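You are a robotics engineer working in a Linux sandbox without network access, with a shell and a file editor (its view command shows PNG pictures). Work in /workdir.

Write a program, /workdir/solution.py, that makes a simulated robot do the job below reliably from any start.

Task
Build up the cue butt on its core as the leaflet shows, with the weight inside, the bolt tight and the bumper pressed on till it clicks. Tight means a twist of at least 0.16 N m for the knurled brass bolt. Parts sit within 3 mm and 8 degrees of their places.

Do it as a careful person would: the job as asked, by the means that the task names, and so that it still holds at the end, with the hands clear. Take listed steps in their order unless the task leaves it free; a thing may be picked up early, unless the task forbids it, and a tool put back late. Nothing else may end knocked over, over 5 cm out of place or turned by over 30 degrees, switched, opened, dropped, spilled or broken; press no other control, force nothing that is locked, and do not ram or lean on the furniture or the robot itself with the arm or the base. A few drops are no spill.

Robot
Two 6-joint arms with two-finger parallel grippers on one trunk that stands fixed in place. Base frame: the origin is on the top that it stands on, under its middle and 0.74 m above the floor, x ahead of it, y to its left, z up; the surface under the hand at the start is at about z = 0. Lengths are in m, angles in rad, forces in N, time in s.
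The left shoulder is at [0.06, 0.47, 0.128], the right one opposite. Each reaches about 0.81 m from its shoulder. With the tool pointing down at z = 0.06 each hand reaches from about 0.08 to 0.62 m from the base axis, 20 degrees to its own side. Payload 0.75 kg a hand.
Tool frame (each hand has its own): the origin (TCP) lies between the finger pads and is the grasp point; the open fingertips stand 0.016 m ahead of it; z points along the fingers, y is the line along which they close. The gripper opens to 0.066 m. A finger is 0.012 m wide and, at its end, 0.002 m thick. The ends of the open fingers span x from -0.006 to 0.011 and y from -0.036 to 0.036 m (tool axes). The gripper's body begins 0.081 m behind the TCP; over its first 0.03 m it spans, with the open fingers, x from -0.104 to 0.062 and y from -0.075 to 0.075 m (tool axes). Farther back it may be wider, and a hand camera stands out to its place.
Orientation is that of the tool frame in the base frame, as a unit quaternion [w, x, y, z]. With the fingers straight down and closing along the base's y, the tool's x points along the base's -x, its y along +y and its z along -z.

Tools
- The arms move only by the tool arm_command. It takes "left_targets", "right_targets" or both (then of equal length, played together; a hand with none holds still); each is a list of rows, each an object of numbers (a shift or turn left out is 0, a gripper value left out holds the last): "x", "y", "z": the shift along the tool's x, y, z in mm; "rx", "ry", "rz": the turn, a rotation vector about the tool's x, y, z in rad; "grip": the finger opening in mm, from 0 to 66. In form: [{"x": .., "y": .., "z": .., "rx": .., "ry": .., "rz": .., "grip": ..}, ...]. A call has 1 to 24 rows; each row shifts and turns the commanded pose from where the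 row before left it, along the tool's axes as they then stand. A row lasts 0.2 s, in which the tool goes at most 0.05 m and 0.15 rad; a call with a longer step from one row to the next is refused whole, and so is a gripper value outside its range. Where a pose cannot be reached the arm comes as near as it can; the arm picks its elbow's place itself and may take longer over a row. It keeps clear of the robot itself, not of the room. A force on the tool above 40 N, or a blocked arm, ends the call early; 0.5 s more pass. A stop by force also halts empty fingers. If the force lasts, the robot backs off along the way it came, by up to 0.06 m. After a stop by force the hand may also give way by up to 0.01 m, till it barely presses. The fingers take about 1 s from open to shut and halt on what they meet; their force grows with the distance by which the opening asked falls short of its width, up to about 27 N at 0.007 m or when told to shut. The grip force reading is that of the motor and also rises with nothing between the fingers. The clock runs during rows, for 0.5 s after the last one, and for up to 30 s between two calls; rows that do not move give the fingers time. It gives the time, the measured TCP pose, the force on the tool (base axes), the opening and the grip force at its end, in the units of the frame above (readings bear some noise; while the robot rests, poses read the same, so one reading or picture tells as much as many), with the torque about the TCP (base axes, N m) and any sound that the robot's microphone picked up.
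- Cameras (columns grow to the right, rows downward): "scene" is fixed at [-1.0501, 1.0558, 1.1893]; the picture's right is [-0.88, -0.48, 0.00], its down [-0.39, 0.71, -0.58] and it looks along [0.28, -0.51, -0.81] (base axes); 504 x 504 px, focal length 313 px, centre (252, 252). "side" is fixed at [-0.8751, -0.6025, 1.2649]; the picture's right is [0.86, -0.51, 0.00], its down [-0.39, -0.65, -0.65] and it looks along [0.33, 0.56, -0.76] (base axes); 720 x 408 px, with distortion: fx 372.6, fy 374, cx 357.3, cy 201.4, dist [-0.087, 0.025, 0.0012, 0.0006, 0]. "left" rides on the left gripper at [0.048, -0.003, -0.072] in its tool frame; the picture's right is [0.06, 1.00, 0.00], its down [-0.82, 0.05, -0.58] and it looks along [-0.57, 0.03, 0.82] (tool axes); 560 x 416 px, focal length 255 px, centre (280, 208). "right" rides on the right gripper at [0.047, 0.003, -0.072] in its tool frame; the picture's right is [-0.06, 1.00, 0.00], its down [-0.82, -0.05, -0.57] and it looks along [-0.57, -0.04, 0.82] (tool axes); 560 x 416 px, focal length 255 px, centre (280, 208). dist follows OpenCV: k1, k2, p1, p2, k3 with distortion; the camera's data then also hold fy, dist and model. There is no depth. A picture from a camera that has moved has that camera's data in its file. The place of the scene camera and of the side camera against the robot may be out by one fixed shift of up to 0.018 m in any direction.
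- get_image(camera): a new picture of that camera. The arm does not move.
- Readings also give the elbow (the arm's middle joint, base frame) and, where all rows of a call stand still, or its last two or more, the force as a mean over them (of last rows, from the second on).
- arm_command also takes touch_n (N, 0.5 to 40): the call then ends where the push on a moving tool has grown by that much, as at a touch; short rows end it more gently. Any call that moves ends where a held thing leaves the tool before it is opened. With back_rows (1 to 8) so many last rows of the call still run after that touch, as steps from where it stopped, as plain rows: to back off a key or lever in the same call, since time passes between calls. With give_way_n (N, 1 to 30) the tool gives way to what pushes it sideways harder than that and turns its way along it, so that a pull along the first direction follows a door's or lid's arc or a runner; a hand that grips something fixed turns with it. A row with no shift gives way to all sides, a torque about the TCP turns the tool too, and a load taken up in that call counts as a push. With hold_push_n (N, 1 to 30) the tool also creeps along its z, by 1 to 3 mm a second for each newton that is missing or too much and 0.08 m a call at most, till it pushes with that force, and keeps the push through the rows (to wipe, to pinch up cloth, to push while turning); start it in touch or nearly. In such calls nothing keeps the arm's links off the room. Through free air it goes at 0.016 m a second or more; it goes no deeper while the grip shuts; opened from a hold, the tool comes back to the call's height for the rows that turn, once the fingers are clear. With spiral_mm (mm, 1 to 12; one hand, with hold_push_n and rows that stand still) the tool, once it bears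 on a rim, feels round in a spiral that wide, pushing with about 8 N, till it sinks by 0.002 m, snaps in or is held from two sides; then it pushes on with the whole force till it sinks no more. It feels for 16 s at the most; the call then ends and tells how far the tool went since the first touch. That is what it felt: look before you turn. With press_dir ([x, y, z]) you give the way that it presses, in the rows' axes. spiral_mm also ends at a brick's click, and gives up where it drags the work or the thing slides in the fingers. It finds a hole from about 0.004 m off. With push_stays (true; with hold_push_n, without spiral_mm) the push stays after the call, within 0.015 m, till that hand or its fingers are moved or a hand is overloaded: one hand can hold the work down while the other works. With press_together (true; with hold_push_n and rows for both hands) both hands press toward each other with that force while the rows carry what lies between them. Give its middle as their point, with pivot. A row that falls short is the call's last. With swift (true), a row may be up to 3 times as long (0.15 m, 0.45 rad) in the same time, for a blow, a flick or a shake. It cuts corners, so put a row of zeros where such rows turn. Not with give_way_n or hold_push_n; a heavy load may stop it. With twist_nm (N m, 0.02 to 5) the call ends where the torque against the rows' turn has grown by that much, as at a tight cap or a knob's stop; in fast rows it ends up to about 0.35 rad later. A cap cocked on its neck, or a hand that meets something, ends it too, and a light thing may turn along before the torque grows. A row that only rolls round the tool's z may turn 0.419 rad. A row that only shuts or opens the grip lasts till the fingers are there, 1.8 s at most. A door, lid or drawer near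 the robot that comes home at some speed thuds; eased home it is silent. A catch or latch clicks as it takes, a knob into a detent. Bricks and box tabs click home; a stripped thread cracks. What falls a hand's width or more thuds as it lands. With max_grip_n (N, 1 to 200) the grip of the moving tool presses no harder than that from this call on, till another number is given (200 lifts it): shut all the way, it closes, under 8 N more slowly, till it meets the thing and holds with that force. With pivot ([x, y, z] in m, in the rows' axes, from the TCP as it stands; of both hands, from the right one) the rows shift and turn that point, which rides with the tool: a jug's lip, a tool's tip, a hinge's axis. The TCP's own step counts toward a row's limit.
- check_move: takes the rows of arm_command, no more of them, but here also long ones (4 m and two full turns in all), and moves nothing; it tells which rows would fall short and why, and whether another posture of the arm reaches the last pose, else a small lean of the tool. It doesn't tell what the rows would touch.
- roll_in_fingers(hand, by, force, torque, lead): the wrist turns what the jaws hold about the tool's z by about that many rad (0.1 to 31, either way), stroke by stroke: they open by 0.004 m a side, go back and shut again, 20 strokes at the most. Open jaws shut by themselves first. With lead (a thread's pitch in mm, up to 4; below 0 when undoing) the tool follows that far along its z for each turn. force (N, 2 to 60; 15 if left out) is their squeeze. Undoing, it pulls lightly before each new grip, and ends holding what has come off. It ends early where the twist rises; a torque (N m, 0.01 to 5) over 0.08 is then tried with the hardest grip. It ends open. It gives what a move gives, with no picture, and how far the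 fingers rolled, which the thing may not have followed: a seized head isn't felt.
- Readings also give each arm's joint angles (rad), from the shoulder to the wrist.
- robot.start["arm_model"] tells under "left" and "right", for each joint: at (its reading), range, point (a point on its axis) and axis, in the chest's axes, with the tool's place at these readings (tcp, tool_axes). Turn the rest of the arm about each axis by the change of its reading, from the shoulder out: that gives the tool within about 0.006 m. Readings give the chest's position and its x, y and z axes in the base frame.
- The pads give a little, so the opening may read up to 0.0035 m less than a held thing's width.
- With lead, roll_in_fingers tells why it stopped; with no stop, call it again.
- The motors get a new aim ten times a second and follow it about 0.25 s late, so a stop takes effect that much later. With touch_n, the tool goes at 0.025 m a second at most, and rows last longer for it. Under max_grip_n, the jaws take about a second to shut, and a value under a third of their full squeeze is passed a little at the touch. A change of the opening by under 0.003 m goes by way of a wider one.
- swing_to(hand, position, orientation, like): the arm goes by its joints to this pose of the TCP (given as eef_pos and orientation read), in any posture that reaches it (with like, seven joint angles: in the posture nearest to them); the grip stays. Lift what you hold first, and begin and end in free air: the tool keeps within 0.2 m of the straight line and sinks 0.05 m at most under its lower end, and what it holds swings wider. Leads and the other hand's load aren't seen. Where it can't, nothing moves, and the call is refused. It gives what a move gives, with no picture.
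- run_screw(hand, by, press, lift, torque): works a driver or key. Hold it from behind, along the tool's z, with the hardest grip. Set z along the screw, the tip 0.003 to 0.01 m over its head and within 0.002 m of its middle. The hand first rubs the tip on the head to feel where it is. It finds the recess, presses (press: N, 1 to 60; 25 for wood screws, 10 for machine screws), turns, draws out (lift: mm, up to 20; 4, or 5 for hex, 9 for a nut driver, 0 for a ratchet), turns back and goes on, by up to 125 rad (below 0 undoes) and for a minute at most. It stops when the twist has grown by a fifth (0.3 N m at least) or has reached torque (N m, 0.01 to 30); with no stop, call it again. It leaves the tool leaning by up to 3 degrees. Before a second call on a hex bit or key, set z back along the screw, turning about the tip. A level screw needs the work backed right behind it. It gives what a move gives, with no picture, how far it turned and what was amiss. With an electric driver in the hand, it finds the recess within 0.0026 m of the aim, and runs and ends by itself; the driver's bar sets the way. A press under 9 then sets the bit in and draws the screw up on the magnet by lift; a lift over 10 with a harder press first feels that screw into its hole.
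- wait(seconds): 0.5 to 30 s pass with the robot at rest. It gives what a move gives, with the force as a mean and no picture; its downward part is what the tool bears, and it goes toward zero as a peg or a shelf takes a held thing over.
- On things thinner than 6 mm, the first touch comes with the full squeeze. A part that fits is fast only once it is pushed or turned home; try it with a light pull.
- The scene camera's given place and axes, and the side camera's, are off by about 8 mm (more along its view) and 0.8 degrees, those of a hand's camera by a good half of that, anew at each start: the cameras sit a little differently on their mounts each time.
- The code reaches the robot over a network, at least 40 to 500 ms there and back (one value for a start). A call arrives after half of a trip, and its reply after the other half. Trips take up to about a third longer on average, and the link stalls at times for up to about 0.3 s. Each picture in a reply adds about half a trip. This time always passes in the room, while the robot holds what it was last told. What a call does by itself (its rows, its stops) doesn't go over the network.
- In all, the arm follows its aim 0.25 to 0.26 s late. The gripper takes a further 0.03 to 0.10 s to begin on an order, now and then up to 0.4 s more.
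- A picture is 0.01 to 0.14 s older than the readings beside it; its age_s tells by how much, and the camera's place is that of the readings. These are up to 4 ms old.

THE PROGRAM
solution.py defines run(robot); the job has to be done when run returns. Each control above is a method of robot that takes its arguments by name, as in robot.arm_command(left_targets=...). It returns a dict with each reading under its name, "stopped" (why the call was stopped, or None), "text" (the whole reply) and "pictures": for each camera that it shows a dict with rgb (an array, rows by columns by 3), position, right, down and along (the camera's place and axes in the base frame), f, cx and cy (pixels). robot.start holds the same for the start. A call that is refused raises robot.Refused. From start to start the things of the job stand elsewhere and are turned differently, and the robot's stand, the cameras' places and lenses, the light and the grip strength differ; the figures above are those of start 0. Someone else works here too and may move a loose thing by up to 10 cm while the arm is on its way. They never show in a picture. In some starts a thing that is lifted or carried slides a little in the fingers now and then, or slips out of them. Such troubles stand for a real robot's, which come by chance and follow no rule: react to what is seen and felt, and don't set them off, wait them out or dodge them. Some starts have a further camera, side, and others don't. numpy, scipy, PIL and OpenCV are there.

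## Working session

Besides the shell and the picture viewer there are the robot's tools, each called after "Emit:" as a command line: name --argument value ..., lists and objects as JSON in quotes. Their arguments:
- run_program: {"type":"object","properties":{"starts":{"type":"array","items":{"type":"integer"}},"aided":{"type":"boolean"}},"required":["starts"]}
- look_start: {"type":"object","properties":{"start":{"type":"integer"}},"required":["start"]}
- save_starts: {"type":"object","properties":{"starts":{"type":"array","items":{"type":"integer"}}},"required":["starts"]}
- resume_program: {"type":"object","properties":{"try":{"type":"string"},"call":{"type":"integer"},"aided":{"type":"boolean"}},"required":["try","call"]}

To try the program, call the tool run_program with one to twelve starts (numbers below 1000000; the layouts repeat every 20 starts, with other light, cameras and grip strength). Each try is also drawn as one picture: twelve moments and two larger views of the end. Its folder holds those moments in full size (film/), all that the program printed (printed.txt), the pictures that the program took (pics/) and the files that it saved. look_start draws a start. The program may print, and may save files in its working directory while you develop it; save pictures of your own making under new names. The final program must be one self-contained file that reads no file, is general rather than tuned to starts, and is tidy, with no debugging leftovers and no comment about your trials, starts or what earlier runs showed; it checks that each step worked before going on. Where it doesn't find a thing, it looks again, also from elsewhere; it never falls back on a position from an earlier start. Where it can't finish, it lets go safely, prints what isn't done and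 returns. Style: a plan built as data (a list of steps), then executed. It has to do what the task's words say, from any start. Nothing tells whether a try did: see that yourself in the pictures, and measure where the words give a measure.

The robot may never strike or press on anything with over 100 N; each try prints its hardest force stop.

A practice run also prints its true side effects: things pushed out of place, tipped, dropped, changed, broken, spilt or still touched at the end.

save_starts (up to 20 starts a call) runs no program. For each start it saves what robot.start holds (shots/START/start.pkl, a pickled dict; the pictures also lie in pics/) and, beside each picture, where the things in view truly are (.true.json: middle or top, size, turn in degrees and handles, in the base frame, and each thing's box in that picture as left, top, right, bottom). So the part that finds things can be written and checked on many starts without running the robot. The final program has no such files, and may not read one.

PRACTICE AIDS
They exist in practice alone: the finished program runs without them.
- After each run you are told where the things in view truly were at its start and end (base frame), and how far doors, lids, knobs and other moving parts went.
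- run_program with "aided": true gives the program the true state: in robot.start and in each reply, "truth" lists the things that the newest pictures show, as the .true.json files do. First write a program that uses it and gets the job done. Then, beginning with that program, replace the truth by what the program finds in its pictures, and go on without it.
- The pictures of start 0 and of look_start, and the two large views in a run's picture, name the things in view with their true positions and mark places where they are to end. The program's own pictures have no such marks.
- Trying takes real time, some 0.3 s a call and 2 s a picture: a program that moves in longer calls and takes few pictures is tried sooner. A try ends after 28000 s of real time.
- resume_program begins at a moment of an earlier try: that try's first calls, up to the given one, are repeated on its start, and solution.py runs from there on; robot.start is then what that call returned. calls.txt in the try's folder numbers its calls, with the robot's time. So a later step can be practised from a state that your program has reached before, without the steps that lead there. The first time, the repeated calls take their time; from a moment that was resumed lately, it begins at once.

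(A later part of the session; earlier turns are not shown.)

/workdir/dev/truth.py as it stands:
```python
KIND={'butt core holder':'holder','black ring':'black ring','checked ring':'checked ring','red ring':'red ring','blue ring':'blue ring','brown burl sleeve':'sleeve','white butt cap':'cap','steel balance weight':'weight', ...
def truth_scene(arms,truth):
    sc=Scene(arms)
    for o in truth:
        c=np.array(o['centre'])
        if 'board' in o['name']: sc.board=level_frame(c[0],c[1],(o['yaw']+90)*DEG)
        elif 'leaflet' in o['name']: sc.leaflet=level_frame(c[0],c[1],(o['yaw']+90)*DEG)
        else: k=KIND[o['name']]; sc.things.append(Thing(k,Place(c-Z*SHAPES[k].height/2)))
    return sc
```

```bash
cd /workdir; sed -n 280,390p src/90_job.py; cat tools/lib.py tools/ed.py
```

```text
                return
            arm.roll(-STROKE - arm.read_joints[5])
        raise Setback("the bolt does not come tight")

    def turn(self, arm, idle, gap):
        """One stroke, in shorter and shorter turns as the bolt gets home; True once it is tight."""
        twists = [0.0]
        while arm.read_joints[5] < STROKE - 0.1:
            angle = 0.12 if twists[-1] > 0.7 * TIGHT else 0.28 if gap < 4 * MM else 0.72
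            angle = min(angle, STROKE - arm.read_joints[5])
            arm.roll(angle, angle * PITCH / (2 * np.pi))
            twists.append(arm.twist - idle)
            if min(twists[-3:]) > 1.1 * TIGHT or np.mean(([0] * 6 + twists)[-6:]) > TIGHT:
                break
        note("twists", *twists, arm.pose[:3, 3] / MM, arm.width / MM)  #dbg
        return arm.read_joints[5] < STROKE - 0.1

    def press(self, kind):
        """Press the bumper over the bolt's head till it clicks."""
        if not self.left_at_core:
            arm, pose = self.enter(kind, 13 * MM)
            arm.heard = ""
            for depth in MM * np.array([19, 27, 38]):
                arm.slide(shifted(pose, -depth * Z), 0.025, learn=0)
                note("press", depth / MM, (arm.pose - pose)[:3, 3] / MM, arm.heard)  #dbg
                if "snap" in arm.heard or "click" in arm.heard:
                    break
            else:
                raise Setback("the bumper did not click")
            self.let_go(arm)
        self.confirm(kind, self.seat)

    def clear_away(self, _):
        for arm in self.scene.arms:
            self.scene.park(arm)

    # ---- setbacks

    def recover(self):
        """Get both hands free and sure of themselves, and the holder back in the scene if it was lost."""
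        for arm in self.scene.arms:
            if arm.load and not arm.holds(arm.load):
                dropped, arm.load = arm.load.moved(arm.pose), None
                self.scout.lose(dropped)
                self.left_at_core = any(length((dropped.middle - h.middle)[:2]) < 0.015 for h in self.scene.find("holder"))
            if not arm.load and arm.width < OPEN - 5 * MM:
                arm.grip(arm.width + 12 * MM)
            with suppress(Setback):
                self.rise(arm)
            arm.anchor()
        self.entered &= self.left_at_core
        if self.lost_holder:
            self.scout.search_for_holder(self.lost_holder)
            self.lost_holder = None

    def give_up(self):
        for arm in self.scene.arms:
            if arm.load:
                self.put_aside(arm)
        self.clear_away(None)


@dataclass(frozen=True)
class Step:
    title: str
    action: Callable
    part: str = None


STACK = ["black ring", "checked ring", "black ring", "sleeve", "black ring", "checked ring", "black ring", "red ring", "cap"]
PARTS = [*STACK, "weight", "bolt", "bumper"]
PLAN = [
    Step("survey the bench", Job.survey),
    *(Step(f"slide part {k + 1}, a {kind}, onto the core", Job.thread, kind) for k, kind in enumerate(STACK)),
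    Step("lower the weight into the core", Job.sink, "weight"),
    Step("stand the bolt in the core", Job.stand, "bolt"),
    Step("screw the bolt tight", Job.tighten, "bolt"),
    Step("press the bumper on", Job.press, "bumper"),
    Step("take the hands away", Job.clear_away),
]
TRIES = 6


def carry_out(job, step, failures):
    for attempt in range(TRIES):
        try:
            if attempt:
                job.recover()
            step.action(job, step.part)
            return True
        except failures as failure:
            note("SETBACK", step.title, repr(failure)[:200])  #dbg
            print(f"Setback ({step.title}): {str(failure)[:100]}")
    return False


def run(robot):
    job, failures = Job(robot, PARTS), (Setback, robot.Refused)
    job, first = resume(job, robot)  #dbg
    for number, step in enumerate(PLAN):
        if number < first: continue  #dbg
        dump(job, number)  #dbg
        if not carry_out(job, step, failures):
            for wind_down in (job.recover, job.give_up):
                with suppress(*failures):
                    wind_down()
            print("Not done:", "; ".join(later.title for later in PLAN[number:]))
            return
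    print("Done.")
import pickle,sys,glob,time,os
import numpy as np
if os.path.exists('/workdir/v/a.png'): os.remove('/workdir/v/a.png')
for f in sorted(glob.glob('/workdir/src/*.py')): exec(compile(open(f).read(),f,'exec'))
note=tag=lambda *a:0; truly=rel_truth=lambda *a:''
np.set_printoptions(precision=2,suppress=True,linewidth=200)
def load(d):
    log=pickle.load(open(d+'/log.pkl','rb'))
    files={c:iter(sorted(glob.glob(f'{d}/pics/*_{c}.png'),key=lambda f:int(os.path.basename(f).split('_')[0]))) for c in('left','right')}
    def rgb(n,c): return cv2.imread(next(files[c]))[...,::-1].copy()
    class R: start=log[0]['res']
    arms={s:Arm(R,s) for s in('left','right')}; views=[]; truth={}
    for e in log:
        r=e['res']
        if 'left_width' in r:
            for a in arms.values(): a.note(r)
        for o in r.get('truth',[]):
            if not any(length(np.subtract(o['centre'],p['centre']))<.004 for p in truth.setdefault(o['name'],[])): truth[o['name']].append(o)
        for c,p in (r.get('pictures') or {}).items():
            if c in arms:
                v=View(arms[c],{**p,'rgb':rgb(e.get('n',0),c)}); v.tag=e.get('tag'); v.n=e.get('n',0); v.truth=r.get('truth'); views.append(v)
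    return log,list(arms.values()),views,truth
def tile(ims,n,f='v/a.png'):
    h=max(i.shape[0] for i in ims); w=max(i.shape[1] for i in ims)
    ims=[np.pad(i,((0,h-i.shape[0]),(0,w-i.shape[1]),(0,0))) for i in ims]
    ims=ims+[0*ims[0]]*(-len(ims)%n); cv2.imwrite('/workdir/'+f,np.clip(np.vstack([np.hstack(ims[i:i+n]) for i in range(0,len(ims),n)])[...,::-1],0,255).astype(np.uint8))
def dots(im,px,c=(0,255,0),k=1,o=0):
    for p in np.reshape(px,(-1,2)):
        p=np.round((p-o+.5)*k-.5).astype(int)
        if 0<=p[0]<im.shape[1] and 0<=p[1]<im.shape[0]: im[p[1],p[0]]=c
    return im
def load_old(d):
    log=pickle.load(open(d+'/log.pkl','rb'))
    class R: start={**pickle.load(open('/workdir/shots/2/start.pkl','rb')),**log[0]['res']}
    arms={s:Arm(R,s) for s in('left','right')}; views=[]
    for c in arms: v=View(arms[c],R.start['pictures'][c]); v.tag=None; views.append(v)
    for e in log:
        if e['kind']=='pic':
            a=arms[e['cam']]; a.note(e['last']); v=View(a,e['res']['pictures'][e['cam']]); v.tag=e['tag']; views.append(v)
    return list(arms.values()),views,R.start['truth']
exec(open('/workdir/dev/truth.py').read())
def unwrap(v,place,rs,z,n=90):
    d=unit((v.eye-place.foot)-dot(v.eye-place.foot,place.axis)*place.axis); e=np.cross(place.axis,d)
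    a=np.arange(n)*2*np.pi/n; P=place.point(z)+rs[:,None,None]*(np.cos(a)[:,None]*d+np.sin(a)[:,None]*e)
    return sample(v.rgb,v.project(P))
def show(thing,v,size=110,k=3,blockers=(),mark=True):
    c=v.project(thing.middle); o=np.round(c-size/2).astype(int); im=cv2.getRectSubPix(v.rgb,(size,size),tuple(map(float,o+(size-1)/2))); im=cv2.resize(im,None,fx=k,fy=k,interpolation=cv2.INTER_CUBIC)
    im=255*(np.clip(im,0,255)/255)**.75
    if mark:
        px=v.project(outline(thing,v,blockers)[0])
        for d in((0,0),(1/k,0),(0,1/k),(1/k,1/k)): dots(im,px+d,(0,255,0),k,o)
    return im
def load_cal(s,run='006'):
    log,arms,views,truth=load(f'runs/{run}_start{s}'); *C,B=pickle.load(open(f'v/c{run}_{s}.pkl','rb'))
    for a,c in zip(arms,C): a.offset,a.slack,a.mount=c
    for v in views: v.refresh()
    T=[o for l in truth.values() for o in l]; sc=truth_scene(arms,T); D=B@inverse(sc.board)
    calibrate_colours(arms,views,B); sc.things=[t.moved(D) for t in sc.things]; sc.furnish(B,D@sc.leaflet)
    for t,o in zip(sc.things,[o for o in T if o['name'] in KIND]): t.true_tilt=o['tilt']
    return arms,views,sc
def load_run(d,state):
    """views of a (resumed) run with the calibration of a dumped state"""
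    log=pickle.load(open(f'runs/{d}/log.pkl','rb')); S=pickle.load(open(f'runs/{state}.pkl','rb')); arms={}
    for v in S['arms']: a=Arm.__new__(Arm); vars(a).update(v); a.load=None; a.heard=''; arms[a.side]=a
    files={c:iter(sorted(glob.glob(f'runs/{d}/pics/*_{c}.png'),key=lambda f:int(os.path.basename(f).split('_')[0]))) for c in arms}
    sc=Scene(list(arms.values())); sc.furnish(S['board'],S['leaflet'])
    sc.things=[Thing(k,Place(f,ax),Shape(dr,ri) if k=='holder' and S['stack'] else None) for k,f,ax,dr,ri in S['things']]; views=[]
    for e in log:
        r=e['res']
        if 'left_width' in r:
            for a in arms.values(): a.note(r)
        for c,p in (r.get('pictures') or {}).items():
            if c in arms:
                f=next(files[c]); v=View(arms[c],{**p,'rgb':cv2.imread(f)[...,::-1].copy()}); v.tag=e.get('tag') or ('',''); v.n=e.get('n',0); v.truth=r.get('truth'); v.file=f; views.append(v)
    return list(arms.values()),views,sc
def surveys(d):
    """the untagged survey views of a run, split per survey; truth scene"""
    log,arms,views,truth=load('runs/'+d); views=[v for v in views if v.n>0]
    notes=open(f'runs/{d}/notes.txt').read().split('\n'); ends=[int(l.split()[0]) for l in notes if ' mount ' in l][1::2]
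    out=[]
    for e in ends: out.append([v for v in views if v.n<=e][-22:])
    first={}
    T=[l[0] if 'black' not in k and 'checked' not in k else None for k,l in truth.items()]
    return arms,out,truth_scene(arms,[o for o in T if o]),views
def sub(f,a,b,n=1):
    f='/workdir/'+f; s=open(f).read(); assert s.count(a)>=1,(f,a); open(f,'w').write(s.replace(a,b) if n==0 else s.replace(a,b,n))
def between(f,a,b,new):
    """replace from the start of a up to (not including) b"""
    f='/workdir/'+f; s=open(f).read(); i=s.index(a); j=s.index(b,i+1) if b else len(s); open(f,'w').write(s[:i]+new+s[j:])
```

```bash
cd /workdir; cut -c1-220 runs/019_start12/notes.txt | head -230
```

```text
0 ==== STEP 0 survey the bench t 0
27 mount 1.00 [-3.3 0.0 0.7]
51 mount 1.00 [-0.1 -0.4 -2.1]
51 survey [262.9 41.5] 9 err[-5 1 1]T0
51 spot [264.0 -273.0 7.0] bumper 0.72
55 examined bumper [264.9 -277.1 9.3] bumper 0.69 0.12 err[-3 1 -0]T0
55 spot [105.0 159.0 29.0] sleeve 0.71
61 examined sleeve [98.3 162.2 25.1] sleeve 0.64 0.12 err[-6 1 -0]T0
61 spot [93.0 -240.0 7.0] cap 0.81
68 examined cap [98.0 -248.4 9.9] cap 0.76 0.20 err[-4 0 -1]T0
68 spot [381.0 168.0 40.0] weight 0.58
74 examined weight [382.7 168.9 20.4] weight 0.59 0.17 err[-5 2 1]T0
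74 spot [348.0 -156.0 18.0] bolt 0.59
81 examined bolt [352.1 -149.3 21.8] checked ring 0.33 72.74 err[134 0 -6]T0
81 spot [333.0 -105.0 7.0] bolt 0.54
81 spot [276.0 -294.0 7.0] bolt 0.07
81 spot [84.0 147.0 18.0] bolt 0.08
81 spot [105.0 183.0 18.0] bolt 0.13
81 spot [540.0 -303.0 7.0] bolt 0.15
81 spot [-33.0 -57.0 7.0] bolt 0.21
81 spot [366.0 -138.0 7.0] bolt 0.61
81 spot [177.0 195.0 18.0] bolt 0.38
81 spot [-72.0 384.0 29.0] bolt 0.49
81 spot [117.0 -240.0 40.0] bolt 0.32
81 spot [-57.0 363.0 40.0] bolt 0.38
81 spot [177.0 291.0 7.0] bolt 0.35
81 spot [-84.0 414.0 7.0] bolt 0.37
81 spot [-66.0 -291.0 40.0] bolt 0.23
81 spot [507.0 -279.0 40.0] bolt 0.28
81 spot [-36.0 -366.0 40.0] bolt 0.26
81 spot [636.0 -306.0 7.0] bolt 0.02
81 spot [222.0 -153.0 7.0] bolt 0.47
81 spot [-48.0 -387.0 29.0] bolt 0.29
81 spot [-48.0 387.0 29.0] bolt 0.47
81 spot [-33.0 354.0 40.0] bolt 0.39
81 spot [222.0 -213.0 7.0] bolt 0.42
81 spot [-60.0 411.0 7.0] bolt 0.40
81 spot [-90.0 -288.0 18.0] bolt 0.25
81 spot [-60.0 -408.0 18.0] bolt 0.29
81 spot [459.0 -270.0 18.0] bolt 0.31
81 spot [-72.0 -429.0 7.0] bolt 0.20
81 spot [-78.0 69.0 40.0] bolt 0.20
81 spot [495.0 324.0 7.0] bolt 0.14
81 spot [618.0 -348.0 7.0] bolt 0.17
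81 spot [303.0 6.0 7.0] bolt 0.28
81 spot [-6.0 -60.0 7.0] bolt 0.22
81 spot [-51.0 -33.0 7.0] bolt 0.21
85 SETBACK survey the bench Setback('the left arm stopped short (out of reach)')
113 mount 1.00 [-3.2 0.0 0.7]
136 mount 1.00 [-0.2 -0.3 -2.2]
136 survey [262.8 41.2] 9 err[-5 1 1]T0
136 spot [261.0 -273.0 7.0] bumper 0.72
140 examined bumper [264.8 -277.2 9.4] bumper 0.74 0.09 err[-3 1 0]T0
140 spot [105.0 156.0 18.0] sleeve 0.71
146 examined sleeve [98.2 161.9 25.4] sleeve 0.65 0.23 err[-6 1 -1]T0
146 spot [93.0 -240.0 7.0] cap 0.82
153 examined cap [98.0 -248.5 9.5] cap 0.79 0.06 err[-4 0 -1]T0
153 spot [381.0 168.0 40.0] weight 0.58
159 examined weight [382.8 168.7 19.6] weight 0.61 0.10 err[-5 2 1]T0
159 spot [300.0 -165.0 7.0] bolt 0.65
166 examined bolt [296.4 -160.3 22.8] bolt 0.70 179.83 err[-5 0 1]T180
166 ==== STEP 1 slide part 1, a black ring, onto the core t 621.80
166 pick black ring left 1.72 [-0.0 -0.0 -1.0] 44.90
171 hover [0.4 -1.3 0.3] (0.73 95) 0.68 err[-5 -0 -0]T0
173 hover [0.4 -1.1 1.4] (0.64 106) 0.59 err[-5 -0 1]T0
174 at [0.2 -0.5 0.6]
175 shut [0.2 -0.8 1.1] 29.80 31.80
177 load [2.2 0.0 9.4] [0.2 0.1 0.2] [0.4 0.1] (0.43 92) slid [-0.0 0.1 0.8] [1.2 0.2] (0.42 93) 29.80 err[-5 0 2]T0
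179 load [2.2 0.0 9.4] [-0.0 -0.0 0.4] [-0.3 0.0] (0.70 93) slid [-0.2 -0.0 0.8] [-0.4 -0.1] (0.76 92) 29.80 err[-4 2 1]T1
181 load [2.2 0.0 9.4] [-0.1 -0.0 0.4] [-0.2 0.2] (0.72 92) slid [-0.4 0.0 1.2] [-0.2 -0.2] (0.81 92) 29.80 err[-4 3 2]T0
181 holder [0.3 0.5 0.0] (0.83 176) (0.76 159)
181 top [0.0 0.0 0.2] (0.73 51) (0.69 51) [-0.0 0.0 0.2] (0.76 71) (0.70 71) err[-5 2 1]T0
185 load [2.2 0.0 9.4] [0.0 0.0 0.2] [-0.0 0.3] (0.67 92) slid [-0.3 0.1 0.9] [0.4 0.3] (0.72 91) 29.80 err[-5 2 2]T2
185 over [0.1 -1.9 3.7] 0.28 true[0 -2 3]T2
187 load [2.2 0.0 9.4] [-0.0 0.0 0.4] [0.2 -0.0] (0.70 92) slid [-0.7 0.0 1.7] [1.2 -0.2] (0.71 92) 29.80 err[-5 2 1]T2
187 over [-0.3 -1.2 4.1] 0.47 true[0 -1 4]T2
191 load [2.2 0.0 9.4] [-0.0 0.0 0.2] [1.1 0.1] (0.65 92) slid [-0.7 0.0 1.6] [2.4 -0.1] (0.66 93) 29.80 err[-5 2 2]T3
191 over [-0.3 -1.0 4.5] 1.16 true[0 -1 4]T3
193 load [2.2 0.0 9.4] [0.3 0.2 -0.1] [2.7 0.9] (0.37 69) slid [-0.7 0.2 1.9] [4.0 0.8] (0.77 56) 29.80 err[-5 2 2]T2
193 SLID
193 in [-0.9 0.1 -8.4] 3.54 true[0 0 -7]T2
194 lowered 77.00 106.50 [0.0 0.9 -75.6]
198 holder [-0.0 0.9 0.2] (0.70 308)
198 scan black ring -2:0.68 -0:0.64 2:0.31 4:0.40 6:0.40 8:0.26 14:0.24 true[0 0 -109]T0
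198 ==== STEP 2 slide part 2, a checked ring, onto the core t 719.50
198 pick checked ring left 1.72 [0.0 -0.0 -1.0] 44.90
201 hover [0.8 -1.2 1.4] (0.79 95) 0.79 err[-5 -0 1]T0
203 hover [0.8 -1.1 1.8] (0.75 108) 0.75 err[-5 -0 2]T0
204 at [0.3 -0.4 0.5]
205 shut [1.4 -0.6 1.4] 30.10 32.80
207 load [1.0 0.0 8.6] [-0.2 0.1 1.0] [-0.4 0.5] (0.65 94) slid [-0.9 0.1 2.4] [-0.4 0.2] (0.52 95) 30.10 err[-5 -1 1]T0
210 load [1.0 0.0 8.6] [-0.4 0.1 1.1] [1.1 0.1] (0.71 94) slid [-1.0 0.1 2.2] [1.1 -0.5] (0.64 95) 30.10 err[-4 3 1]T2
212 load [1.0 0.0 8.6] [-0.3 0.2 1.0] [0.8 0.0] (0.70 95) slid [-1.0 0.2 2.2] [1.1 -0.5] (0.62 94) 30.10 err[-5 2 1]T1
212 holder [0.3 -0.2 -0.3] (0.75 196) (0.70 217)
212 top [-0.0 0.1 -0.2] (0.63 51) (0.63 52) [0.0 -0.1 0.3] (0.60 71) (0.65 69) err[-5 2 1]T0
218 load [1.0 0.0 8.6] [-0.2 0.1 0.7] [2.5 -0.5] (0.70 94) slid [-0.7 0.1 1.7] [2.7 -0.4] (0.63 94) 30.10 err[-5 2 1]T2
218 over [-0.3 -1.1 4.2] 1.92 true[0 -1 3]T2
223 load [1.0 0.0 8.6] [-0.2 0.1 0.8] [3.4 -0.4] (0.67 93) slid [-0.8 0.1 1.8] [4.0 -0.4] (0.62 93) 30.10 err[-5 2 2]T2
223 over [-0.3 -1.9 4.6] 1.05 true[0 -2 3]T2
225 load [1.0 0.0 8.6] [-0.2 0.1 0.8] [3.3 -0.3] (0.67 95) slid [-0.5 0.1 1.4] [3.4 -0.6] (0.63 94) 30.10 err[-5 3 1]T1
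225 over [0.1 -1.6 5.1] 0.26 true[0 -2 4]T1
227 load [1.0 0.0 8.6] [-0.2 0.1 0.8] [3.3 -0.4] (0.66 94) slid [-0.6 0.1 1.4] [3.5 -0.9] (0.62 94) 30.10 err[-5 2 1]T0
227 in [-0.2 -0.7 -7.0] 0.44 true[0 0 -7]T0
228 lowered 78.00 101.50 [-0.0 0.6 -77.8]
232 holder [0.1 0.7 0.3] (0.70 329)
232 scan checked ring -2:0.69 -0:0.70 1:0.71 4:0.35 6:0.41 8:0.44 10:0.41 true[0 0 -105]T0
232 ==== STEP 3 slide part 3, a black ring, onto the core t 803.10
232 pick black ring left 1.72 [0.0 -0.0 -1.0] 44.90
234 hover [0.7 -1.5 -0.1] (0.79 93) 0.79 err[-5 -0 -1]T0
236 hover [0.7 -1.0 1.4] (0.62 106) 0.62 err[-5 0 1]T0
237 at [-0.1 0.3 0.3]
238 shut [0.1 0.2 0.5] 29.70 32.70
240 load [2.4 0.0 10.1] [0.1 0.0 0.2] [0.0 0.3] (0.47 93) slid [-0.2 0.0 0.7] [0.6 0.2] (0.53 93) 29.70 err[-5 0 2]T1
243 load [2.4 0.0 10.1] [-0.1 0.0 0.4] [0.4 0.2] (0.60 93) slid [-0.4 0.1 0.9] [0.4 0.1] (0.69 93) 29.70 err[-4 2 1]T1
245 load [2.4 0.0 10.1] [-0.1 0.1 0.4] [0.4 0.3] (0.64 92) slid [-0.6 0.1 1.3] [0.5 0.2] (0.77 93) 29.70 err[-4 2 2]T1
245 SLID
245 holder [0.9 0.0 0.3] (0.74 203) (0.79 192)
245 top [-0.0 0.1 -0.2] (0.61 51) (0.74 51) [0.0 -0.1 0.5] (0.65 71) (0.77 71) err[-4 2 1]T0
249 load [1.8 0.1 11.4] [0.1 0.0 -0.1] [0.3 0.3] (0.73 92) slid [0.0 0.0 0.0] [0.5 0.3] (0.72 92) 29.70 err[-4 2 1]T1
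249 over [-0.3 -0.9 3.9] 0.21 true[0 -1 4]T1
251 load [1.8 0.1 11.4] [0.2 0.2 0.0] [2.7 0.2] (0.54 64) slid [-0.1 0.2 0.7] [3.1 0.1] (0.69 64) 29.70 err[-4 2 0]T1
251 SLID
251 in [-0.5 0.2 -7.7] 2.33 true[0 0 -6]T1
252 lowered 79.00 93.50 [0.7 0.2 -78.6]
256 holder [0.1 0.3 -0.2] (0.68 324)
256 scan black ring -2:0.58 -0:0.52 1:0.54 4:0.30 6:0.33 8:0.25 48:0.07 true[0 0 -96]T0
256 ==== STEP 4 slide part 4, a sleeve, onto the core t 869.80
256 pick sleeve left 2.00 [0.0 -0.0 -1.0] 44.90
260 hover [1.3 0.2 1.9] (0.68 102) 0.68 err[-5 1 1]T0
262 hover [1.4 0.3 1.6] (0.70 119) 0.65 err[-5 1 1]T0
263 at [1.3 -0.5 -1.1]
264 shut [0.7 -0.3 -0.3] 29.20 32.40
266 load [1.8 0.0 15.3] [-0.8 0.1 0.3] [-0.1 0.1] (0.73 103) slid [-1.1 0.1 0.6] [-0.2 0.0] (0.74 101) 29.20 err[-5 1 0]T0
268 load [1.8 0.0 15.3] [-0.3 0.1 1.4] [0.1 -0.1] (0.60 104) slid [-1.0 0.1 2.6] [-0.1 -0.2] (0.72 103) 29.20 err[-4 3 1]T1
268 SLID
270 load [0.8 0.1 17.9] [0.0 -0.0 -0.0] [-0.1 0.1] (0.75 102) slid [-0.0 -0.0 0.0] [-0.2 0.1] (0.75 102) 29.20 err[-6 3 1]T0
270 holder [-0.2 0.4 -0.2] (0.73 189) (0.73 173)
270 top [-0.2 0.7 -2.1] (0.55 44) (0.35 43) [0.1 -0.1 0.5] (0.58 61) (0.36 60) err[-5 2 -1]T0
274 load [0.8 0.1 17.9] [-0.1 -0.1 0.1] [0.2 0.2] (0.71 102) slid [-0.1 -0.1 0.2] [0.2 0.3] (0.69 102) 29.20 err[-6 2 1]T1
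274 over [-0.5 -1.1 3.4] 0.43 true[0 -1 2]T1
277 load [0.8 0.1 17.9] [-0.1 -0.1 0.2] [0.1 0.2] (0.68 102) slid [-0.2 -0.1 0.3] [0.1 0.2] (0.68 103) 29.20 err[-5 3 0]T0
277 over [-0.1 -1.2 4.8] 0.33 true[0 -1 4]T0
279 load [0.8 0.1 17.9] [-0.1 -0.1 0.1] [0.2 0.3] (0.70 102) slid [-0.1 -0.1 0.1] [0.2 0.3] (0.71 102) 29.20 err[-5 2 -0]T0
279 over [-0.0 -1.2 4.3] 0.18 true[0 -1 4]T0
281 load [0.8 0.1 17.9] [-0.1 -0.1 0.1] [0.2 0.3] (0.71 101) slid [-0.1 -0.1 0.2] [0.2 0.3] (0.71 102) 29.20 err[-5 3 1]T0
281 in [-0.1 -1.0 -7.7] 0.11 true[0 -1 -10]T0
282 lowered 88.00 88.50 [-0.3 0.1 -86.7]
286 holder [0.2 0.6 0.3] (0.67 247)
286 scan sleeve -2:0.71 -0:0.71 1:0.64 2:0.62 6:0.36 8:0.35 9:0.34 true[0 -1 -92]T0
286 ==== STEP 5 slide part 5, a black ring, onto the core t 944.20
286 pick black ring left 1.72 [-0.0 -0.0 -1.0] 44.90
288 hover [-1.2 0.2 -0.5] (0.72 93) 0.63 err[-6 1 -1]T0
292 hover [-0.8 0.1 -0.0] (0.66 106) 0.57 err[-6 1 -1]T0
293 at [-0.4 -0.2 0.3]
294 shut [-0.2 -0.7 1.8] 29.30 32.50
296 load [2.7 -0.0 8.7] [0.3 0.0 -0.4] [0.9 -0.2] (0.41 93) slid [-0.1 0.1 0.4] [1.8 -0.0] (0.46 91) 29.30 err[-5 1 1]T1
299 load [2.7 -0.0 8.7] [0.3 0.0 -0.4] [-0.1 -0.5] (0.58 91) slid [0.6 -0.0 -0.8] [0.3 -0.1] (0.39 92) 29.30 err[-4 1 1]T1
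301 load [2.7 -0.0 8.7] [0.3 0.0 -0.4] [0.0 -0.3] (0.56 93) slid [0.6 -0.0 -0.8] [0.5 -0.1] (0.40 93) 29.30 err[-3 1 0]T1
301 holder [0.3 -1.2 0.7] (0.64 192) (0.67 193)
301 top [0.8 0.4 -0.1] (0.65 53) (0.71 51) [0.0 0.0 0.2] (0.67 71) (0.73 71) err[-4 1 2]T0
305 load [2.7 -0.0 8.7] [-0.0 -0.0 0.3] [-0.2 -0.7] (0.66 91) slid [-0.2 0.0 0.6] [-0.1 -0.8] (0.66 91) 29.30 err[-4 1 1]T0
305 over [0.2 0.3 4.0] 0.32 true[0 0 5]T0
307 load [2.7 -0.0 8.7] [0.1 0.1 0.1] [-1.1 -0.5] (0.78 46) slid [-0.3 0.1 0.7] [-0.5 -0.5] (0.75 46) 29.30 err[-4 0 0]T0
307 in [0.2 -0.3 -9.2] 1.04 true[0 0 -8]T0
308 lowered 34.00 38.50 [-0.1 -0.5 -33.8]
312 holder [-0.3 -0.2 0.4] (0.70 245)
312 scan black ring -2:0.66 -1:0.41 1:0.42 4:0.32 6:0.22 7:0.25 10:0.13 true[0 0 -42]T0
312 ==== STEP 6 slide part 6, a checked ring, onto the core t 1008.40
312 pick checked ring right 1.51 [-0.1 -0.2 -1.0] 44.90
316 hover [0.2 -0.5 0.2] (0.84 89) 0.80 err[-4 0 0]T0
319 hover [0.0 -0.6 1.3] (0.70 103) 0.64 err[-4 0 1]T0
320 at [-0.5 -1.0 0.6]
321 shut [-0.4 -1.0 0.8] 28.90 32.10
323 load [2.8 -0.0 9.2] [0.2 -0.3 -0.2] [7.3 -1.7] (0.59 92) slid [-0.4 -0.4 0.6] [8.6 -3.4] (0.59 91) 28.90 err[-4 0 2]T0
326 load [2.8 -0.0 9.2] [-0.0 -0.0 0.2] [7.9 -0.3] (0.65 91) slid [-0.5 -0.1 0.9] [7.8 -0.4] (0.60 92) 28.90 err[-6 1 1]T3
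328 load [2.8 -0.0 9.2] [-0.1 -0.0 0.4] [8.5 -0.6] (0.65 93) slid [-0.3 -0.0 0.6] [8.3 -0.9] (0.62 94) 28.90 err[-6 1 1]T4
328 holder [-0.3 -0.4 -0.4] (0.75 198) (0.80 131)
328 top [0.0 -0.0 -0.1] (0.69 48) (0.88 46) [0.0 -0.0 0.2] (0.72 67) (0.89 67) err[-6 0 0]T0
332 load [2.8 -0.0 9.2] [-0.1 -0.0 0.4] [9.8 -0.5] (0.65 92) slid [-0.2 -0.0 0.4] [7.5 -0.6] (0.67 92) 28.90 err[-6 0 1]T2
332 over [-0.8 -0.9 4.1] 1.51 true[-1 -1 3]T2
335 load [2.8 -0.0 9.2] [-0.1 -0.0 0.4] [9.3 -0.6] (0.64 92) slid [-0.3 -0.0 0.7] [7.6 -0.4] (0.66 91) 28.90 err[-6 -0 1]T1
335 over [-1.1 -0.9 3.5] 0.26 true[-1 -1 2]T1
337 load [2.8 -0.0 9.2] [-0.0 -0.0 0.4] [9.9 -0.3] (0.64 92) slid [-0.5 -0.1 1.0] [7.9 -0.8] (0.64 90) 28.90 err[-6 -0 1]T1
337 over [-1.2 -0.9 4.0] 0.95 true[-1 -1 3]T1
339 load [2.8 -0.0 9.2] [-0.1 0.0 0.5] [10.3 0.0] (0.66 94) slid [-0.3 -0.0 0.8] [9.2 0.3] (0.64 86) 28.90 err[-6 0 1]T1
339 in [0.1 -0.5 -7.8] 0.92 true[0 -1 -8]T1
340 lowered 30.00 33.50 [0.7 0.2 -29.8]
346 holder [0.1 0.7 0.4] (0.67 241)
346 scan checked ring -2:0.70 -0:0.67 1:0.66 4:0.34 6:0.47 8:0.51 10:0.30 true[0 -1 -37]T0
346 ==== STEP 7 slide part 7, a black ring, onto the core t 1097.80
346 pick black ring left 1.51 [-0.0 -0.2 -1.0] 44.90
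349 hover [0.6 0.4 1.3] (0.89 93) 0.88 err[-4 2 1]T0
351 hover [0.8 0.5 -0.0] (0.77 102) 0.71 err[-4 2 -1]T0
352 at [-0.9 -1.0 1.3]
353 shut [-1.3 -0.8 2.6] 29.70 32.50
355 load [3.9 -0.0 7.9] [0.1 0.1 -0.5] [10.4 -0.4] (0.47 96) slid [0.1 0.2 -0.5] [10.5 -1.3] (0.48 96) 29.70 err[-3 2 1]T0
357 load [3.9 -0.0 7.9] [-0.2 0.1 -0.2] [11.2 -0.2] (0.56 94) slid [-0.9 -0.0 1.0] [10.4 -2.0] (0.61 95) 29.70 err[-4 1 0]T1
359 load [3.9 -0.0 7.9] [-0.1 0.1 -0.5] [8.3 -0.0] (0.53 94) slid [-0.1 0.0 -0.5] [8.5 -0.3] (0.54 94) 29.70 err[-4 2 0]T1
359 holder [1.0 0.3 -0.5] (0.80 186) (0.84 124)
359 top [-0.0 0.0 -0.0] (0.71 72) (0.77 81) [0.0 -0.0 0.3] (0.73 67) (0.88 67) err[-4 1 1]T0
366 load [3.9 -0.0 7.9] [0.0 -0.0 0.0] [11.6 -0.1] (0.50 95) slid [-0.6 0.0 0.5] [7.5 -0.9] (0.58 94) 29.60 err[-3 1 1]T1
366 over [-0.5 -0.0 3.4] 3.41 true[-1 1 3]T1
368 load [3.9 -0.0 7.9] [-0.2 0.0 0.3] [11.1 -0.2] (0.69 49) slid [-0.5 0.2 0.4] [7.2 0.9] (0.78 50) 29.60 err[-4 1 0]T1
368 in [0.0 -0.2 -9.4] 3.05 true[0 0 -9]T1
369 lowered 18.00 25.50 [-0.2 -0.2 -17.8]
373 holder [-0.2 -0.9 0.4] (0.69 224)
373 scan black ring -2:0.67 -0:0.58 1:0.55 4:0.35 6:0.32 8:0.26 14:0.05 true[0 0 -29]T0
373 ==== STEP 8 slide part 8, a red ring, onto the core t 1162.50
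373 pick red ring left 1.72 [-0.0 -0.0 -1.0] 44.90
375 hover [0.9 -1.6 -0.1] (0.80 94) 0.80 err[-5 -0 -1]T0
377 hover [1.0 -1.2 1.2] (0.70 106) 0.70 err[-5 -0 1]T0
378 at [-1.8 0.1 -0.4]
379 shut [-0.8 0.1 0.1] 29.10 32.40
381 load [3.3 -0.0 10.4] [0.5 0.0 0.4] [-1.6 -0.1] (0.70 95) slid [0.3 0.0 0.9] [-1.4 -0.2] (0.72 94) 29.10 err[-5 -0 1]T0
384 load [3.3 -0.0 10.4] [0.6 0.2 0.4] [-0.7 0.3] (0.60 95) slid [0.2 0.2 1.1] [0.2 0.7] (0.64 93) 29.10 err[-5 2 1]T2
386 load [3.3 -0.0 10.4] [0.6 0.1 0.3] [-0.7 0.2] (0.61 96) slid [0.3 0.1 0.9] [-0.6 0.5] (0.68 94) 29.10 err[-5 1 1]T2
386 holder [-0.0 1.0 -0.0] (0.74 187) (0.62 195)
386 top [0.1 0.1 0.3] (0.73 82) (0.64 80) [0.0 -0.1 0.3] (0.74 71) (0.60 71) err[-5 1 1]T0
390 load [3.3 -0.0 10.4] [0.6 0.0 0.3] [-2.0 0.1] (0.67 95) slid [0.4 0.0 0.7] [-1.8 0.2] (0.68 94) 29.10 err[-6 2 1]T1
390 over [0.6 -1.1 3.8] 1.37 true[1 -2 4]T1
392 load [3.3 -0.0 10.4] [0.5 0.0 0.4] [-1.9 -0.1] (0.63 95) slid [-0.1 -0.0 1.6] [-1.1 -0.5] (0.62 94) 29.10 err[-5 2 1]T2
392 over [0.1 -1.4 4.7] 0.40 true[0 -2 5]T2
394 load [3.3 -0.0 10.4] [0.6 0.0 0.3] [-2.3 -0.2] (0.66 94) slid [0.2 0.1 1.1] [-1.7 0.1] (0.65 94) 29.10 err[-6 2 1]T2
394 over [0.5 -1.5 4.1] 0.25 true[1 -2 4]T2
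396 load [3.3 -0.0 10.4] [0.6 0.1 0.7] [-0.1 0.5] (0.77 70) slid [0.3 0.1 1.1] [-0.5 0.3] (0.81 63) 29.10 err[-5 2 2]T2
396 in [-0.0 -0.2 -7.7] 1.76 true[0 0 -8]T2
397 lowered 18.00 20.50 [-0.5 0.9 -17.6]
401 holder [0.4 0.8 0.4] (0.75 216)
401 scan red ring -2:0.67 -0:0.69 1:0.66 4:0.39 6:0.42 8:0.22 10:0.21 true[0 0 -24]T0
401 ==== STEP 9 slide part 9, a cap, onto the core t 1224.40
```

View /workdir/start0/pics/000_scene.png

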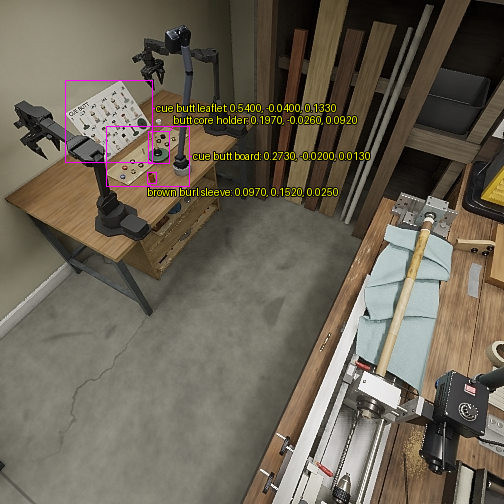

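```bash
cd /workdir; cut -c1-260 runs/019_start12/notes.txt | sed -n '231,400p' | grep -v ' load '; echo; grep -v -e ' load ' -e ' spot ' -e ' hover ' -e ' at ' -e ' shut ' runs/019_start10/notes.txt | cut -c1-200 | sed -n '1,400p' | grep -e over -e ' in ' -e STEP -e SETB -e pick -e stroke -e twists -e press -e exam
```

```text
401 pick cap right 1.79 [-0.2 -0.1 -1.0] 44.90
406 hover [0.1 0.6 1.4] (0.85 83) 0.85 err[-4 1 1]T0
408 hover [0.3 0.5 0.5] (0.74 100) 0.74 err[-3 1 -0]T0
409 at [-1.3 0.9 -0.7]
410 shut [-1.1 1.1 -0.3] 29.70 32.30
417 holder [-0.5 -1.5 0.1] (0.91 114) (0.79 203)
417 top [0.0 -0.1 -0.3] (0.85 76) (0.77 80) [0.0 0.1 0.2] (0.91 65) (0.76 65) err[-5 1 1]T0
422 over [-0.6 -1.2 3.9] 0.11 true[0 -1 4]T0
424 over [0.1 -1.1 4.7] 0.01 true[0 -1 5]T0
429 over [-0.1 -0.7 3.9] 0.30 true[0 0 4]T0
431 in [0.1 -0.7 -6.7] 0.53 true[0 0 -7]T1
432 lowered 15.00 15.50 [0.2 -0.1 -17.1]
438 holder [0.3 0.8 0.7] (0.71 200)
438 scan cap -2:0.86 -0:0.87 1:0.84 4:0.27 6:0.27 18:0.31 20:0.26 true[0 0 -19]T0
438 ==== STEP 10 lower the weight into the core t 1315.70
438 pick weight left 2.00 [0.0 0.0 -1.0] 24.00
440 hover [-0.1 -0.3 -0.7] (0.62 38) 0.58 err[-5 1 -0]T0
442 hover [-0.3 -0.5 -1.1] (0.64 49) 0.62 err[-5 1 -0]T0
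443 at [-0.4 -1.0 1.3]
444 shut [0.1 -0.4 1.9] 9.00 23.10
451 holder [-0.4 -0.5 -1.0] (0.73 158) (0.69 143)
451 top [0.0 -0.0 -0.1] (0.70 34) (0.65 31) [0.2 0.1 0.3] (0.74 61) (0.63 60) err[-5 2 0]T0
457 over [0.7 -0.8 4.6] 0.24 true[1 0 6]T0
461 over [0.6 -0.7 4.0] 0.19 true[1 0 5]T0
463 in [-0.2 0.2 -10.3] 0.13 true[0 1 -10]T0
464 lowered 18.00 40.00 [-0.7 0.4 -17.1]
468 holder [0.1 0.3 0.5] (0.76 167)
468 scan weight -2:0.47 -0:0.48 2:0.17 4:0.27 6:0.27 8:0.32 32:0.23 true[0 0 -55]T0
468 ==== STEP 11 stand the bolt in the core t 1382.90
468 pick bolt right -5.82 [-0.2 0.8 -0.6] 38.00
472 hover [0.5 0.2 0.1] (0.79 108) 0.79 err[-4 2 1]T180
475 hover [0.5 -0.8 0.5] (0.75 136) 0.75 err[-4 1 2]T180
476 at [-0.7 -1.5 0.1]
477 shut [-1.2 -2.5 0.3] 22.30 33.00
479 SETBACK stand the bolt in the core Setback('there is no place to look at the core from')
495 spot [60.0 -255.0 18.0] bolt 0.66
500 examined bolt [64.7 -254.6 9.9] bolt 0.65 89.04 err[-4 -1 -2]T90
500 pick bolt right 0.91 [-0.6 -0.0 -0.8] 38.00
503 hover [-1.9 0.1 0.2] (0.69 80) 0.32 err[-6 -1 -1]T90
506 hover [-1.4 0.2 0.5] (0.68 96) 0.29 err[-6 -1 -1]T90
507 at [-0.2 -0.1 -0.2]
508 shut [-0.7 -0.2 0.3] 22.00 33.00
515 holder [-1.1 -1.3 -0.9] (0.82 71) (0.88 64)
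515 top [0.1 -0.0 -0.1] (0.86 36) (0.86 31) [0.2 0.0 0.5] (0.65 53) (0.60 64) err[-6 1 0]T0
522 over [-0.9 -0.4 3.2] 0.27 true[-2 0 6]T0 hy-90
526 over [-1.6 -0.3 3.3] 0.29 true[-3 0 6]T0 hy-90
531 over [-1.3 -0.2 2.9] 0.38 true[-2 0 6]T0 hy-90
533 in [1.4 0.2 -7.6] 0.25 true[0 0 -4]T0 hy-90
539 holder [0.6 1.4 0.2] (0.70 159)
539 scan bolt -2:0.72 -0:0.70 1:0.69 4:0.43 6:0.27 true[0 0 -4]T0 hy-90
539 ==== STEP 12 screw the bolt tight t 1573.30
543 stroke gap 7.16 8.19 (0.76 94) off [-3.3 0.8 28.9] idle 0.10 true[0 0 -4]T0 hy-90
555 twists 0.00 0.06 0.00 0.02 0.00 0.02 0.02 0.01 [247.8 45.8 202.9] 22.60
560 stroke gap 7.01 7.45 (0.75 116) off [-0.5 -2.1 1.7] idle 0.09 true[0 0 -6]T0 hy-89
572 twists 0.00 0.05 0.04 -0.01 0.01 0.02 0.02 0.02 [248.6 46.4 202.5] 22.40
577 stroke gap 5.72 7.54 (0.72 116) off [-0.2 -1.1 2.7] idle 0.13 true[0 0 -7]T0 hy-88
589 twists 0.00 0.01 0.03 0.01 0.00 -0.03 0.01 0.02 [247.4 47.0 200.4] 22.50
594 stroke gap 4.80 5.90 (0.71 116) off [0.5 -1.7 1.5] idle 0.06 true[0 0 -8]T0 hy-89
608 twists 0.00 0.02 0.04 0.01 0.04 0.02 -0.01 0.04 [247.8 47.3 199.9] 22.60
613 stroke gap 3.70 4.03 (0.70 116) off [1.4 -1.0 2.4] idle 0.08 true[0 0 -9]T0 hy-89
636 twists 0.00 0.00 0.01 0.02 0.02 0.02 -0.01 0.05 0.05 0.04 0.02 0.02 0.03 0.01 0.08 0.07 0.01 0.03 0.03 [246.8 49.2 199.5] 22.40
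641 stroke gap 2.49 2.92 (0.68 116) off [-0.4 -2.2 2.6] idle 0.07 true[0 0 -10]T0 hy-88
664 twists 0.00 0.04 0.06 0.03 0.09 0.06 0.06 0.06 0.04 0.07 0.03 0.05 0.05 0.02 0.01 0.05 0.05 0.08 0.02 [245.7 50.7 198.5] 22.70
669 stroke gap 1.41 0.85 (0.72 116) off [-0.0 -1.3 2.7] idle 0.08 true[0 0 -12]T0 hy-88
692 twists 0.00 0.03 0.05 0.07 0.06 0.05 0.05 0.06 0.03 -0.04 0.04 0.04 -0.02 0.03 0.07 0.03 0.04 0.04 0.03 [245.1 53.7 197.3] 22.40
697 stroke gap -0.12 -0.54 (0.71 114) off [-1.7 -1.7 3.4] idle 0.08 true[0 0 -13]T0 hy-86
714 twists 0.00 0.03 0.05 0.05 0.08 0.01 0.04 0.05 0.11 0.21 0.31 0.15 0.21 [239.6 53.4 196.5] 22.40
716 ==== STEP 13 press the bumper on t 1972.00
716 pick bumper right 1.58 [0.3 -0.1 -0.9] 44.40
719 hover [-0.1 0.2 -0.5] (0.66 107) 0.60 err[-3 1 -0]T0
722 hover [0.1 0.0 -0.8] (0.56 129) 0.51 err[-3 1 -0]T0
723 at [0.3 -0.3 -0.5]
724 shut [0.3 0.6 -0.2] 28.90 32.10
731 holder [-7.0 1.2 0.3] (0.58 153) (0.58 105)
731 top [-0.0 -0.0 0.0] (0.56 91) (0.55 89) [0.0 -0.0 -0.0] (0.49 52) (0.54 52) err[-6 0 1]T0
735 over [-0.4 0.0 4.1] 0.19 true[-1 -1 20]T0
737 in [0.5 -0.2 -7.6] 0.32 true[-1 -1 8]T0
738 press 19.00 [0.7 0.3 -12.6] 
739 press 27.00 [0.9 0.4 -14.0] snap
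743 holder [-0.3 0.3 0.7] (0.62 204)
743 scan bumper -2:0.69 -1:0.69 2:0.37 4:0.34 6:0.23 14:0.14 8:0.14 true[0 0 2]T0
743 ==== STEP 14 take the hands away t 2035.60

0 ==== STEP 0 survey the bench t 0
59 examined sleeve [405.8 15.5 34.0] sleeve 0.72 0.27 err[4 5 1]T0
64 examined weight [373.7 -264.4 19.7] weight 0.52 0.36 err[8 5 0]T0
68 examined bumper [402.1 -156.3 17.3] bumper 0.60 0.05 err[6 6 -1]T0
72 examined bolt [382.9 -232.7 11.9] bolt 0.49 66.21 err[7 6 -0]T62
76 examined cap [415.8 -208.2 19.8] cap 0.72 0.17 err[7 6 0]T0
76 ==== STEP 1 slide part 1, a black ring, onto the core t 277.30
76 pick black ring left 1.72 [0.0 -0.0 -1.0] 44.90
87 SETBACK slide part 1, a black ring, onto the core Setback('no free way for the left arm')
101 over [-0.2 2.5 3.4] 0.66 true[0 2 3]T1
106 over [-0.1 1.9 4.8] 0.14 true[0 2 5]T1
109 over [-0.1 2.4 2.8] 0.61 true[0 2 3]T1
111 in [-0.3 0.6 -8.5] 1.33 true[0 1 -9]T2
116 ==== STEP 2 slide part 2, a checked ring, onto the core t 389.70
116 pick checked ring left 1.72 [0.0 -0.0 -1.0] 44.90
138 over [-1.1 2.5 3.7] 0.41 true[0 3 5]T1
141 over [-0.5 2.0 3.2] 0.70 true[1 3 4]T0
148 over [-1.5 2.8 4.7] 0.63 true[0 4 6]T0
150 in [-1.1 -0.3 -8.9] 0.65 true[0 1 -7]T1
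155 ==== STEP 3 slide part 3, a black ring, onto the core t 490.60
155 pick black ring left 1.72 [0.0 -0.0 -1.0] 44.90
174 over [0.5 0.8 4.1] 0.14 true[0 0 4]T1
176 in [-0.3 -0.2 -10.5] 0.45 true[0 0 -10]T1
181 ==== STEP 4 slide part 4, a sleeve, onto the core t 561.90
181 pick sleeve left 1.79 [0.0 -0.2 -1.0] 44.90
200 over [-0.5 2.4 4.0] 0.55 true[0 2 4]T1
207 over [0.0 2.6 4.3] 0.32 true[0 2 4]T1
209 over [-1.0 2.3 4.1] 0.22 true[-1 2 4]T1
211 in [-0.6 0.4 -3.6] 0.79 true[0 0 -4]T1
216 ==== STEP 5 slide part 5, a black ring, onto the core t 649.30
216 pick black ring left 1.55 [-0.0 0.0 -1.0] 44.90
239 over [-1.0 0.1 4.1] 1.59 true[-1 0 4]T0
244 over [-0.5 -0.0 3.4] 0.35 true[-1 0 4]T2
246 in [0.3 -0.2 -6.3] 1.59 true[0 0 -6]T3
251 ==== STEP 6 slide part 6, a checked ring, onto the core t 738.90
251 pick checked ring right 1.31 [-0.2 -0.2 -0.9] 44.90
272 over [-0.1 1.0 2.3] 1.03 true[0 1 1]T3
275 over [0.4 1.2 4.1] 0.38 true[0 2 3]T2
282 over [-0.1 1.9 3.0] 3.28 true[0 2 2]T1
284 in [0.6 -0.4 -8.6] 0.93 true[1 0 -8]T2
292 ==== STEP 7 slide part 7, a black ring, onto the core t 848.30
292 pick black ring left 1.51 [0.0 -0.2 -1.0] 44.90
314 over [-1.4 2.1 4.4] 1.13 true[-1 2 5]T0
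319 over [-0.7 2.0 3.8] 0.29 true[0 2 5]T0
326 over [-0.2 1.6 3.3] 0.18 true[0 2 4]T0
328 in [-0.6 0.6 -2.7] 1.21 true[0 1 -2]T1
328 SETBACK slide part 7, a black ring, onto the core Setback('the black ring met the edge of the core')
342 over [-0.0 2.1 4.1] 0.80 true[0 2 4]T1
344 over [-1.2 2.4 2.9] 0.75 true[-1 2 4]T0
347 over [-1.0 2.0 4.0] 0.29 true[0 2 5]T0
349 in [-1.2 0.3 -6.5] 0.34 true[0 1 -5]T1
354 ==== STEP 8 slide part 8, a red ring, onto the core t 985.90
354 pick red ring left 1.72 [0.0 -0.0 -1.0] 44.90
375 over [-0.1 2.3 4.0] 0.56 true[0 3 3]T1
378 over [-0.2 2.7 3.0] 1.19 true[0 2 3]T1
384 over [-0.1 2.4 5.1] 0.42 true[0 2 4]T1
386 in [-0.2 0.5 -9.0] 0.63 true[0 1 -9]T1
391 ==== STEP 9 slide part 9, a cap, onto the core t 1076.70
391 pick cap right 1.58 [0.2 0.3 -0.9] 44.90
413 over [0.4 -0.0 4.4] 0.84 true[1 1 4]T0
415 in [-0.0 -0.2 -2.4] 1.60 true[0 0 -3]T1
415 SETBACK slide part 9, a cap, onto the core Setback('the cap met the edge of the core')
428 over [0.4 0.1 4.4] 0.71 true[1 1 4]T1
430 in [0.4 0.2 -9.7] 0.89 true[0 1 -10]T1
435 ==== STEP 10 lower the weight into the core t 1176.00
435 pick weight right 1.58 [0.2 0.3 -0.9] 24.00
454 over [0.5 0.4 3.6] 0.29 true[1 0 5]T0
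456 in [0.4 -0.6 -8.7] 0.76 true[1 0 -8]T1
461 ==== STEP 11 stand the bolt in the core t 1236.30
461 pick bolt right 1.58 [0.0 0.7 -0.7] 38.00
484 over [0.8 1.5 4.0] 0.75 true[1 2 7]T1 hy168
491 over [2.0 1.7 3.8] 0.70 true[2 3 7]T0 hy168
496 over [-0.8 0.7 3.1] 1.08 true[0 2 7]T1 hy168
498 in [-0.1 -0.1 -6.7] 0.80 true[0 1 -3]T1 hy168
504 ==== STEP 12 screw the bolt tight t 1348.90
508 stroke gap 7.45 7.31 (0.78 95) off [-0.1 -1.3 29.4] idle 0.11 true[0 0 -4]T0 hy168
519 twists 0.00 -0.02 0.03 0.01 -0.03 0.00 -0.02 0.01 [261.7 59.9 204.7] 22.40
524 stroke gap 7.68 8.07 (0.77 119) off [-1.4 2.4 1.7] idle 0.10 true[0 0 -5]T0 hy161
538 twists 0.00 0.00 0.05 -0.03 0.02 0.00 0.02 0.04 [259.5 62.3 205.3] 22.60
543 stroke gap 6.59 6.35 (0.79 116) off [-1.9 -1.3 3.0] idle 0.10 true[0 0 -6]T0 hy159
554 twists 0.00 0.05 0.06 0.04 0.00 0.01 0.05 0.05 [257.9 64.2 203.5] 22.50
559 stroke gap 5.43 5.98 (0.79 116) off [-2.3 -0.3 2.4] idle 0.10 true[0 0 -8]T0 hy157
570 twists 0.00 0.01 0.05 0.06 -0.02 -0.01 0.04 0.03 [252.8 65.8 202.2] 22.90
575 stroke gap 4.36 3.97 (0.76 116) off [-2.0 1.4 3.1] idle 0.10 true[0 0 -9]T0 hy152
589 twists 0.00 -0.05 0.00 0.02 0.04 0.00 0.03 -0.02 [249.5 68.0 200.8] 22.80
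594 stroke gap 3.44 3.77 (0.78 116) off [-2.2 1.1 2.2] idle 0.08 true[0 0 -10]T0 hy145
617 twists 0.00 0.03 0.00 -0.03 0.03 -0.02 0.01 0.01 0.03 0.04 -0.02 0.01 0.02 0.03 0.02 -0.01 0.01 0.00 0.04 [246.5 70.1 198.4] 22.80
622 stroke gap 1.91 1.19 (0.75 121) off [-1.3 -0.7 -0.8] idle 0.10 true[0 0 -11]T0 hy143
648 twists 0.00 0.04 0.08 0.05 0.06 0.03 0.05 0.08 0.01 0.06 0.01 0.02 0.01 0.02 0.06 0.03 0.01 -0.02 0.03 [244.6 71.5 195.9] 22.60
653 stroke gap 0.62 0.33 (0.77 121) off [-1.9 -0.9 -2.5] idle 0.09 true[0 0 -12]T0 hy141
679 twists 0.00 0.00 0.04 0.00 0.02 0.06 0.01 -0.02 0.04 0.04 0.03 0.03 -0.01 -0.02 0.06 0.17 0.12 0.06 0.14 0.13 0.17 [241.8 71.2 197.7] 22.40
684 stroke gap -0.65 -1.08 (0.79 119) off [-1.4 1.6 2.3] idle -0.02 true[0 0 -13]T0 hy135
697 twists 0.00 0.14 0.17 0.10 0.21 0.16 0.12 0.17 0.21 [239.6 74.2 196.4] 23.10
699 ==== STEP 13 press the bumper on t 1807.30
699 pick bumper right 1.58 [0.1 -0.3 -0.9] 44.40
723 over [0.9 0.1 4.4] 0.14 true[1 0 19]T0
725 in [0.7 -0.1 -3.2] 0.70 true[0 0 12]T1
725 SETBACK press the bumper on Setback('the bumper met the edge of the core')
738 over [0.8 0.3 4.2] 0.21 true[1 0 19]T0
740 in [1.0 -0.6 -2.3] 0.91 true[1 -1 13]T1
740 SETBACK press the bumper on Setback('the bumper met the edge of the core')
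753 over [0.3 -0.3 3.8] 0.09 true[0 -1 20]T0
755 in [0.6 -0.2 -3.7] 0.83 true[0 -1 12]T1
756 press 19.00 [-0.2 0.3 -13.4] snap
760 ==== STEP 14 take the hands away t 1941.10
```

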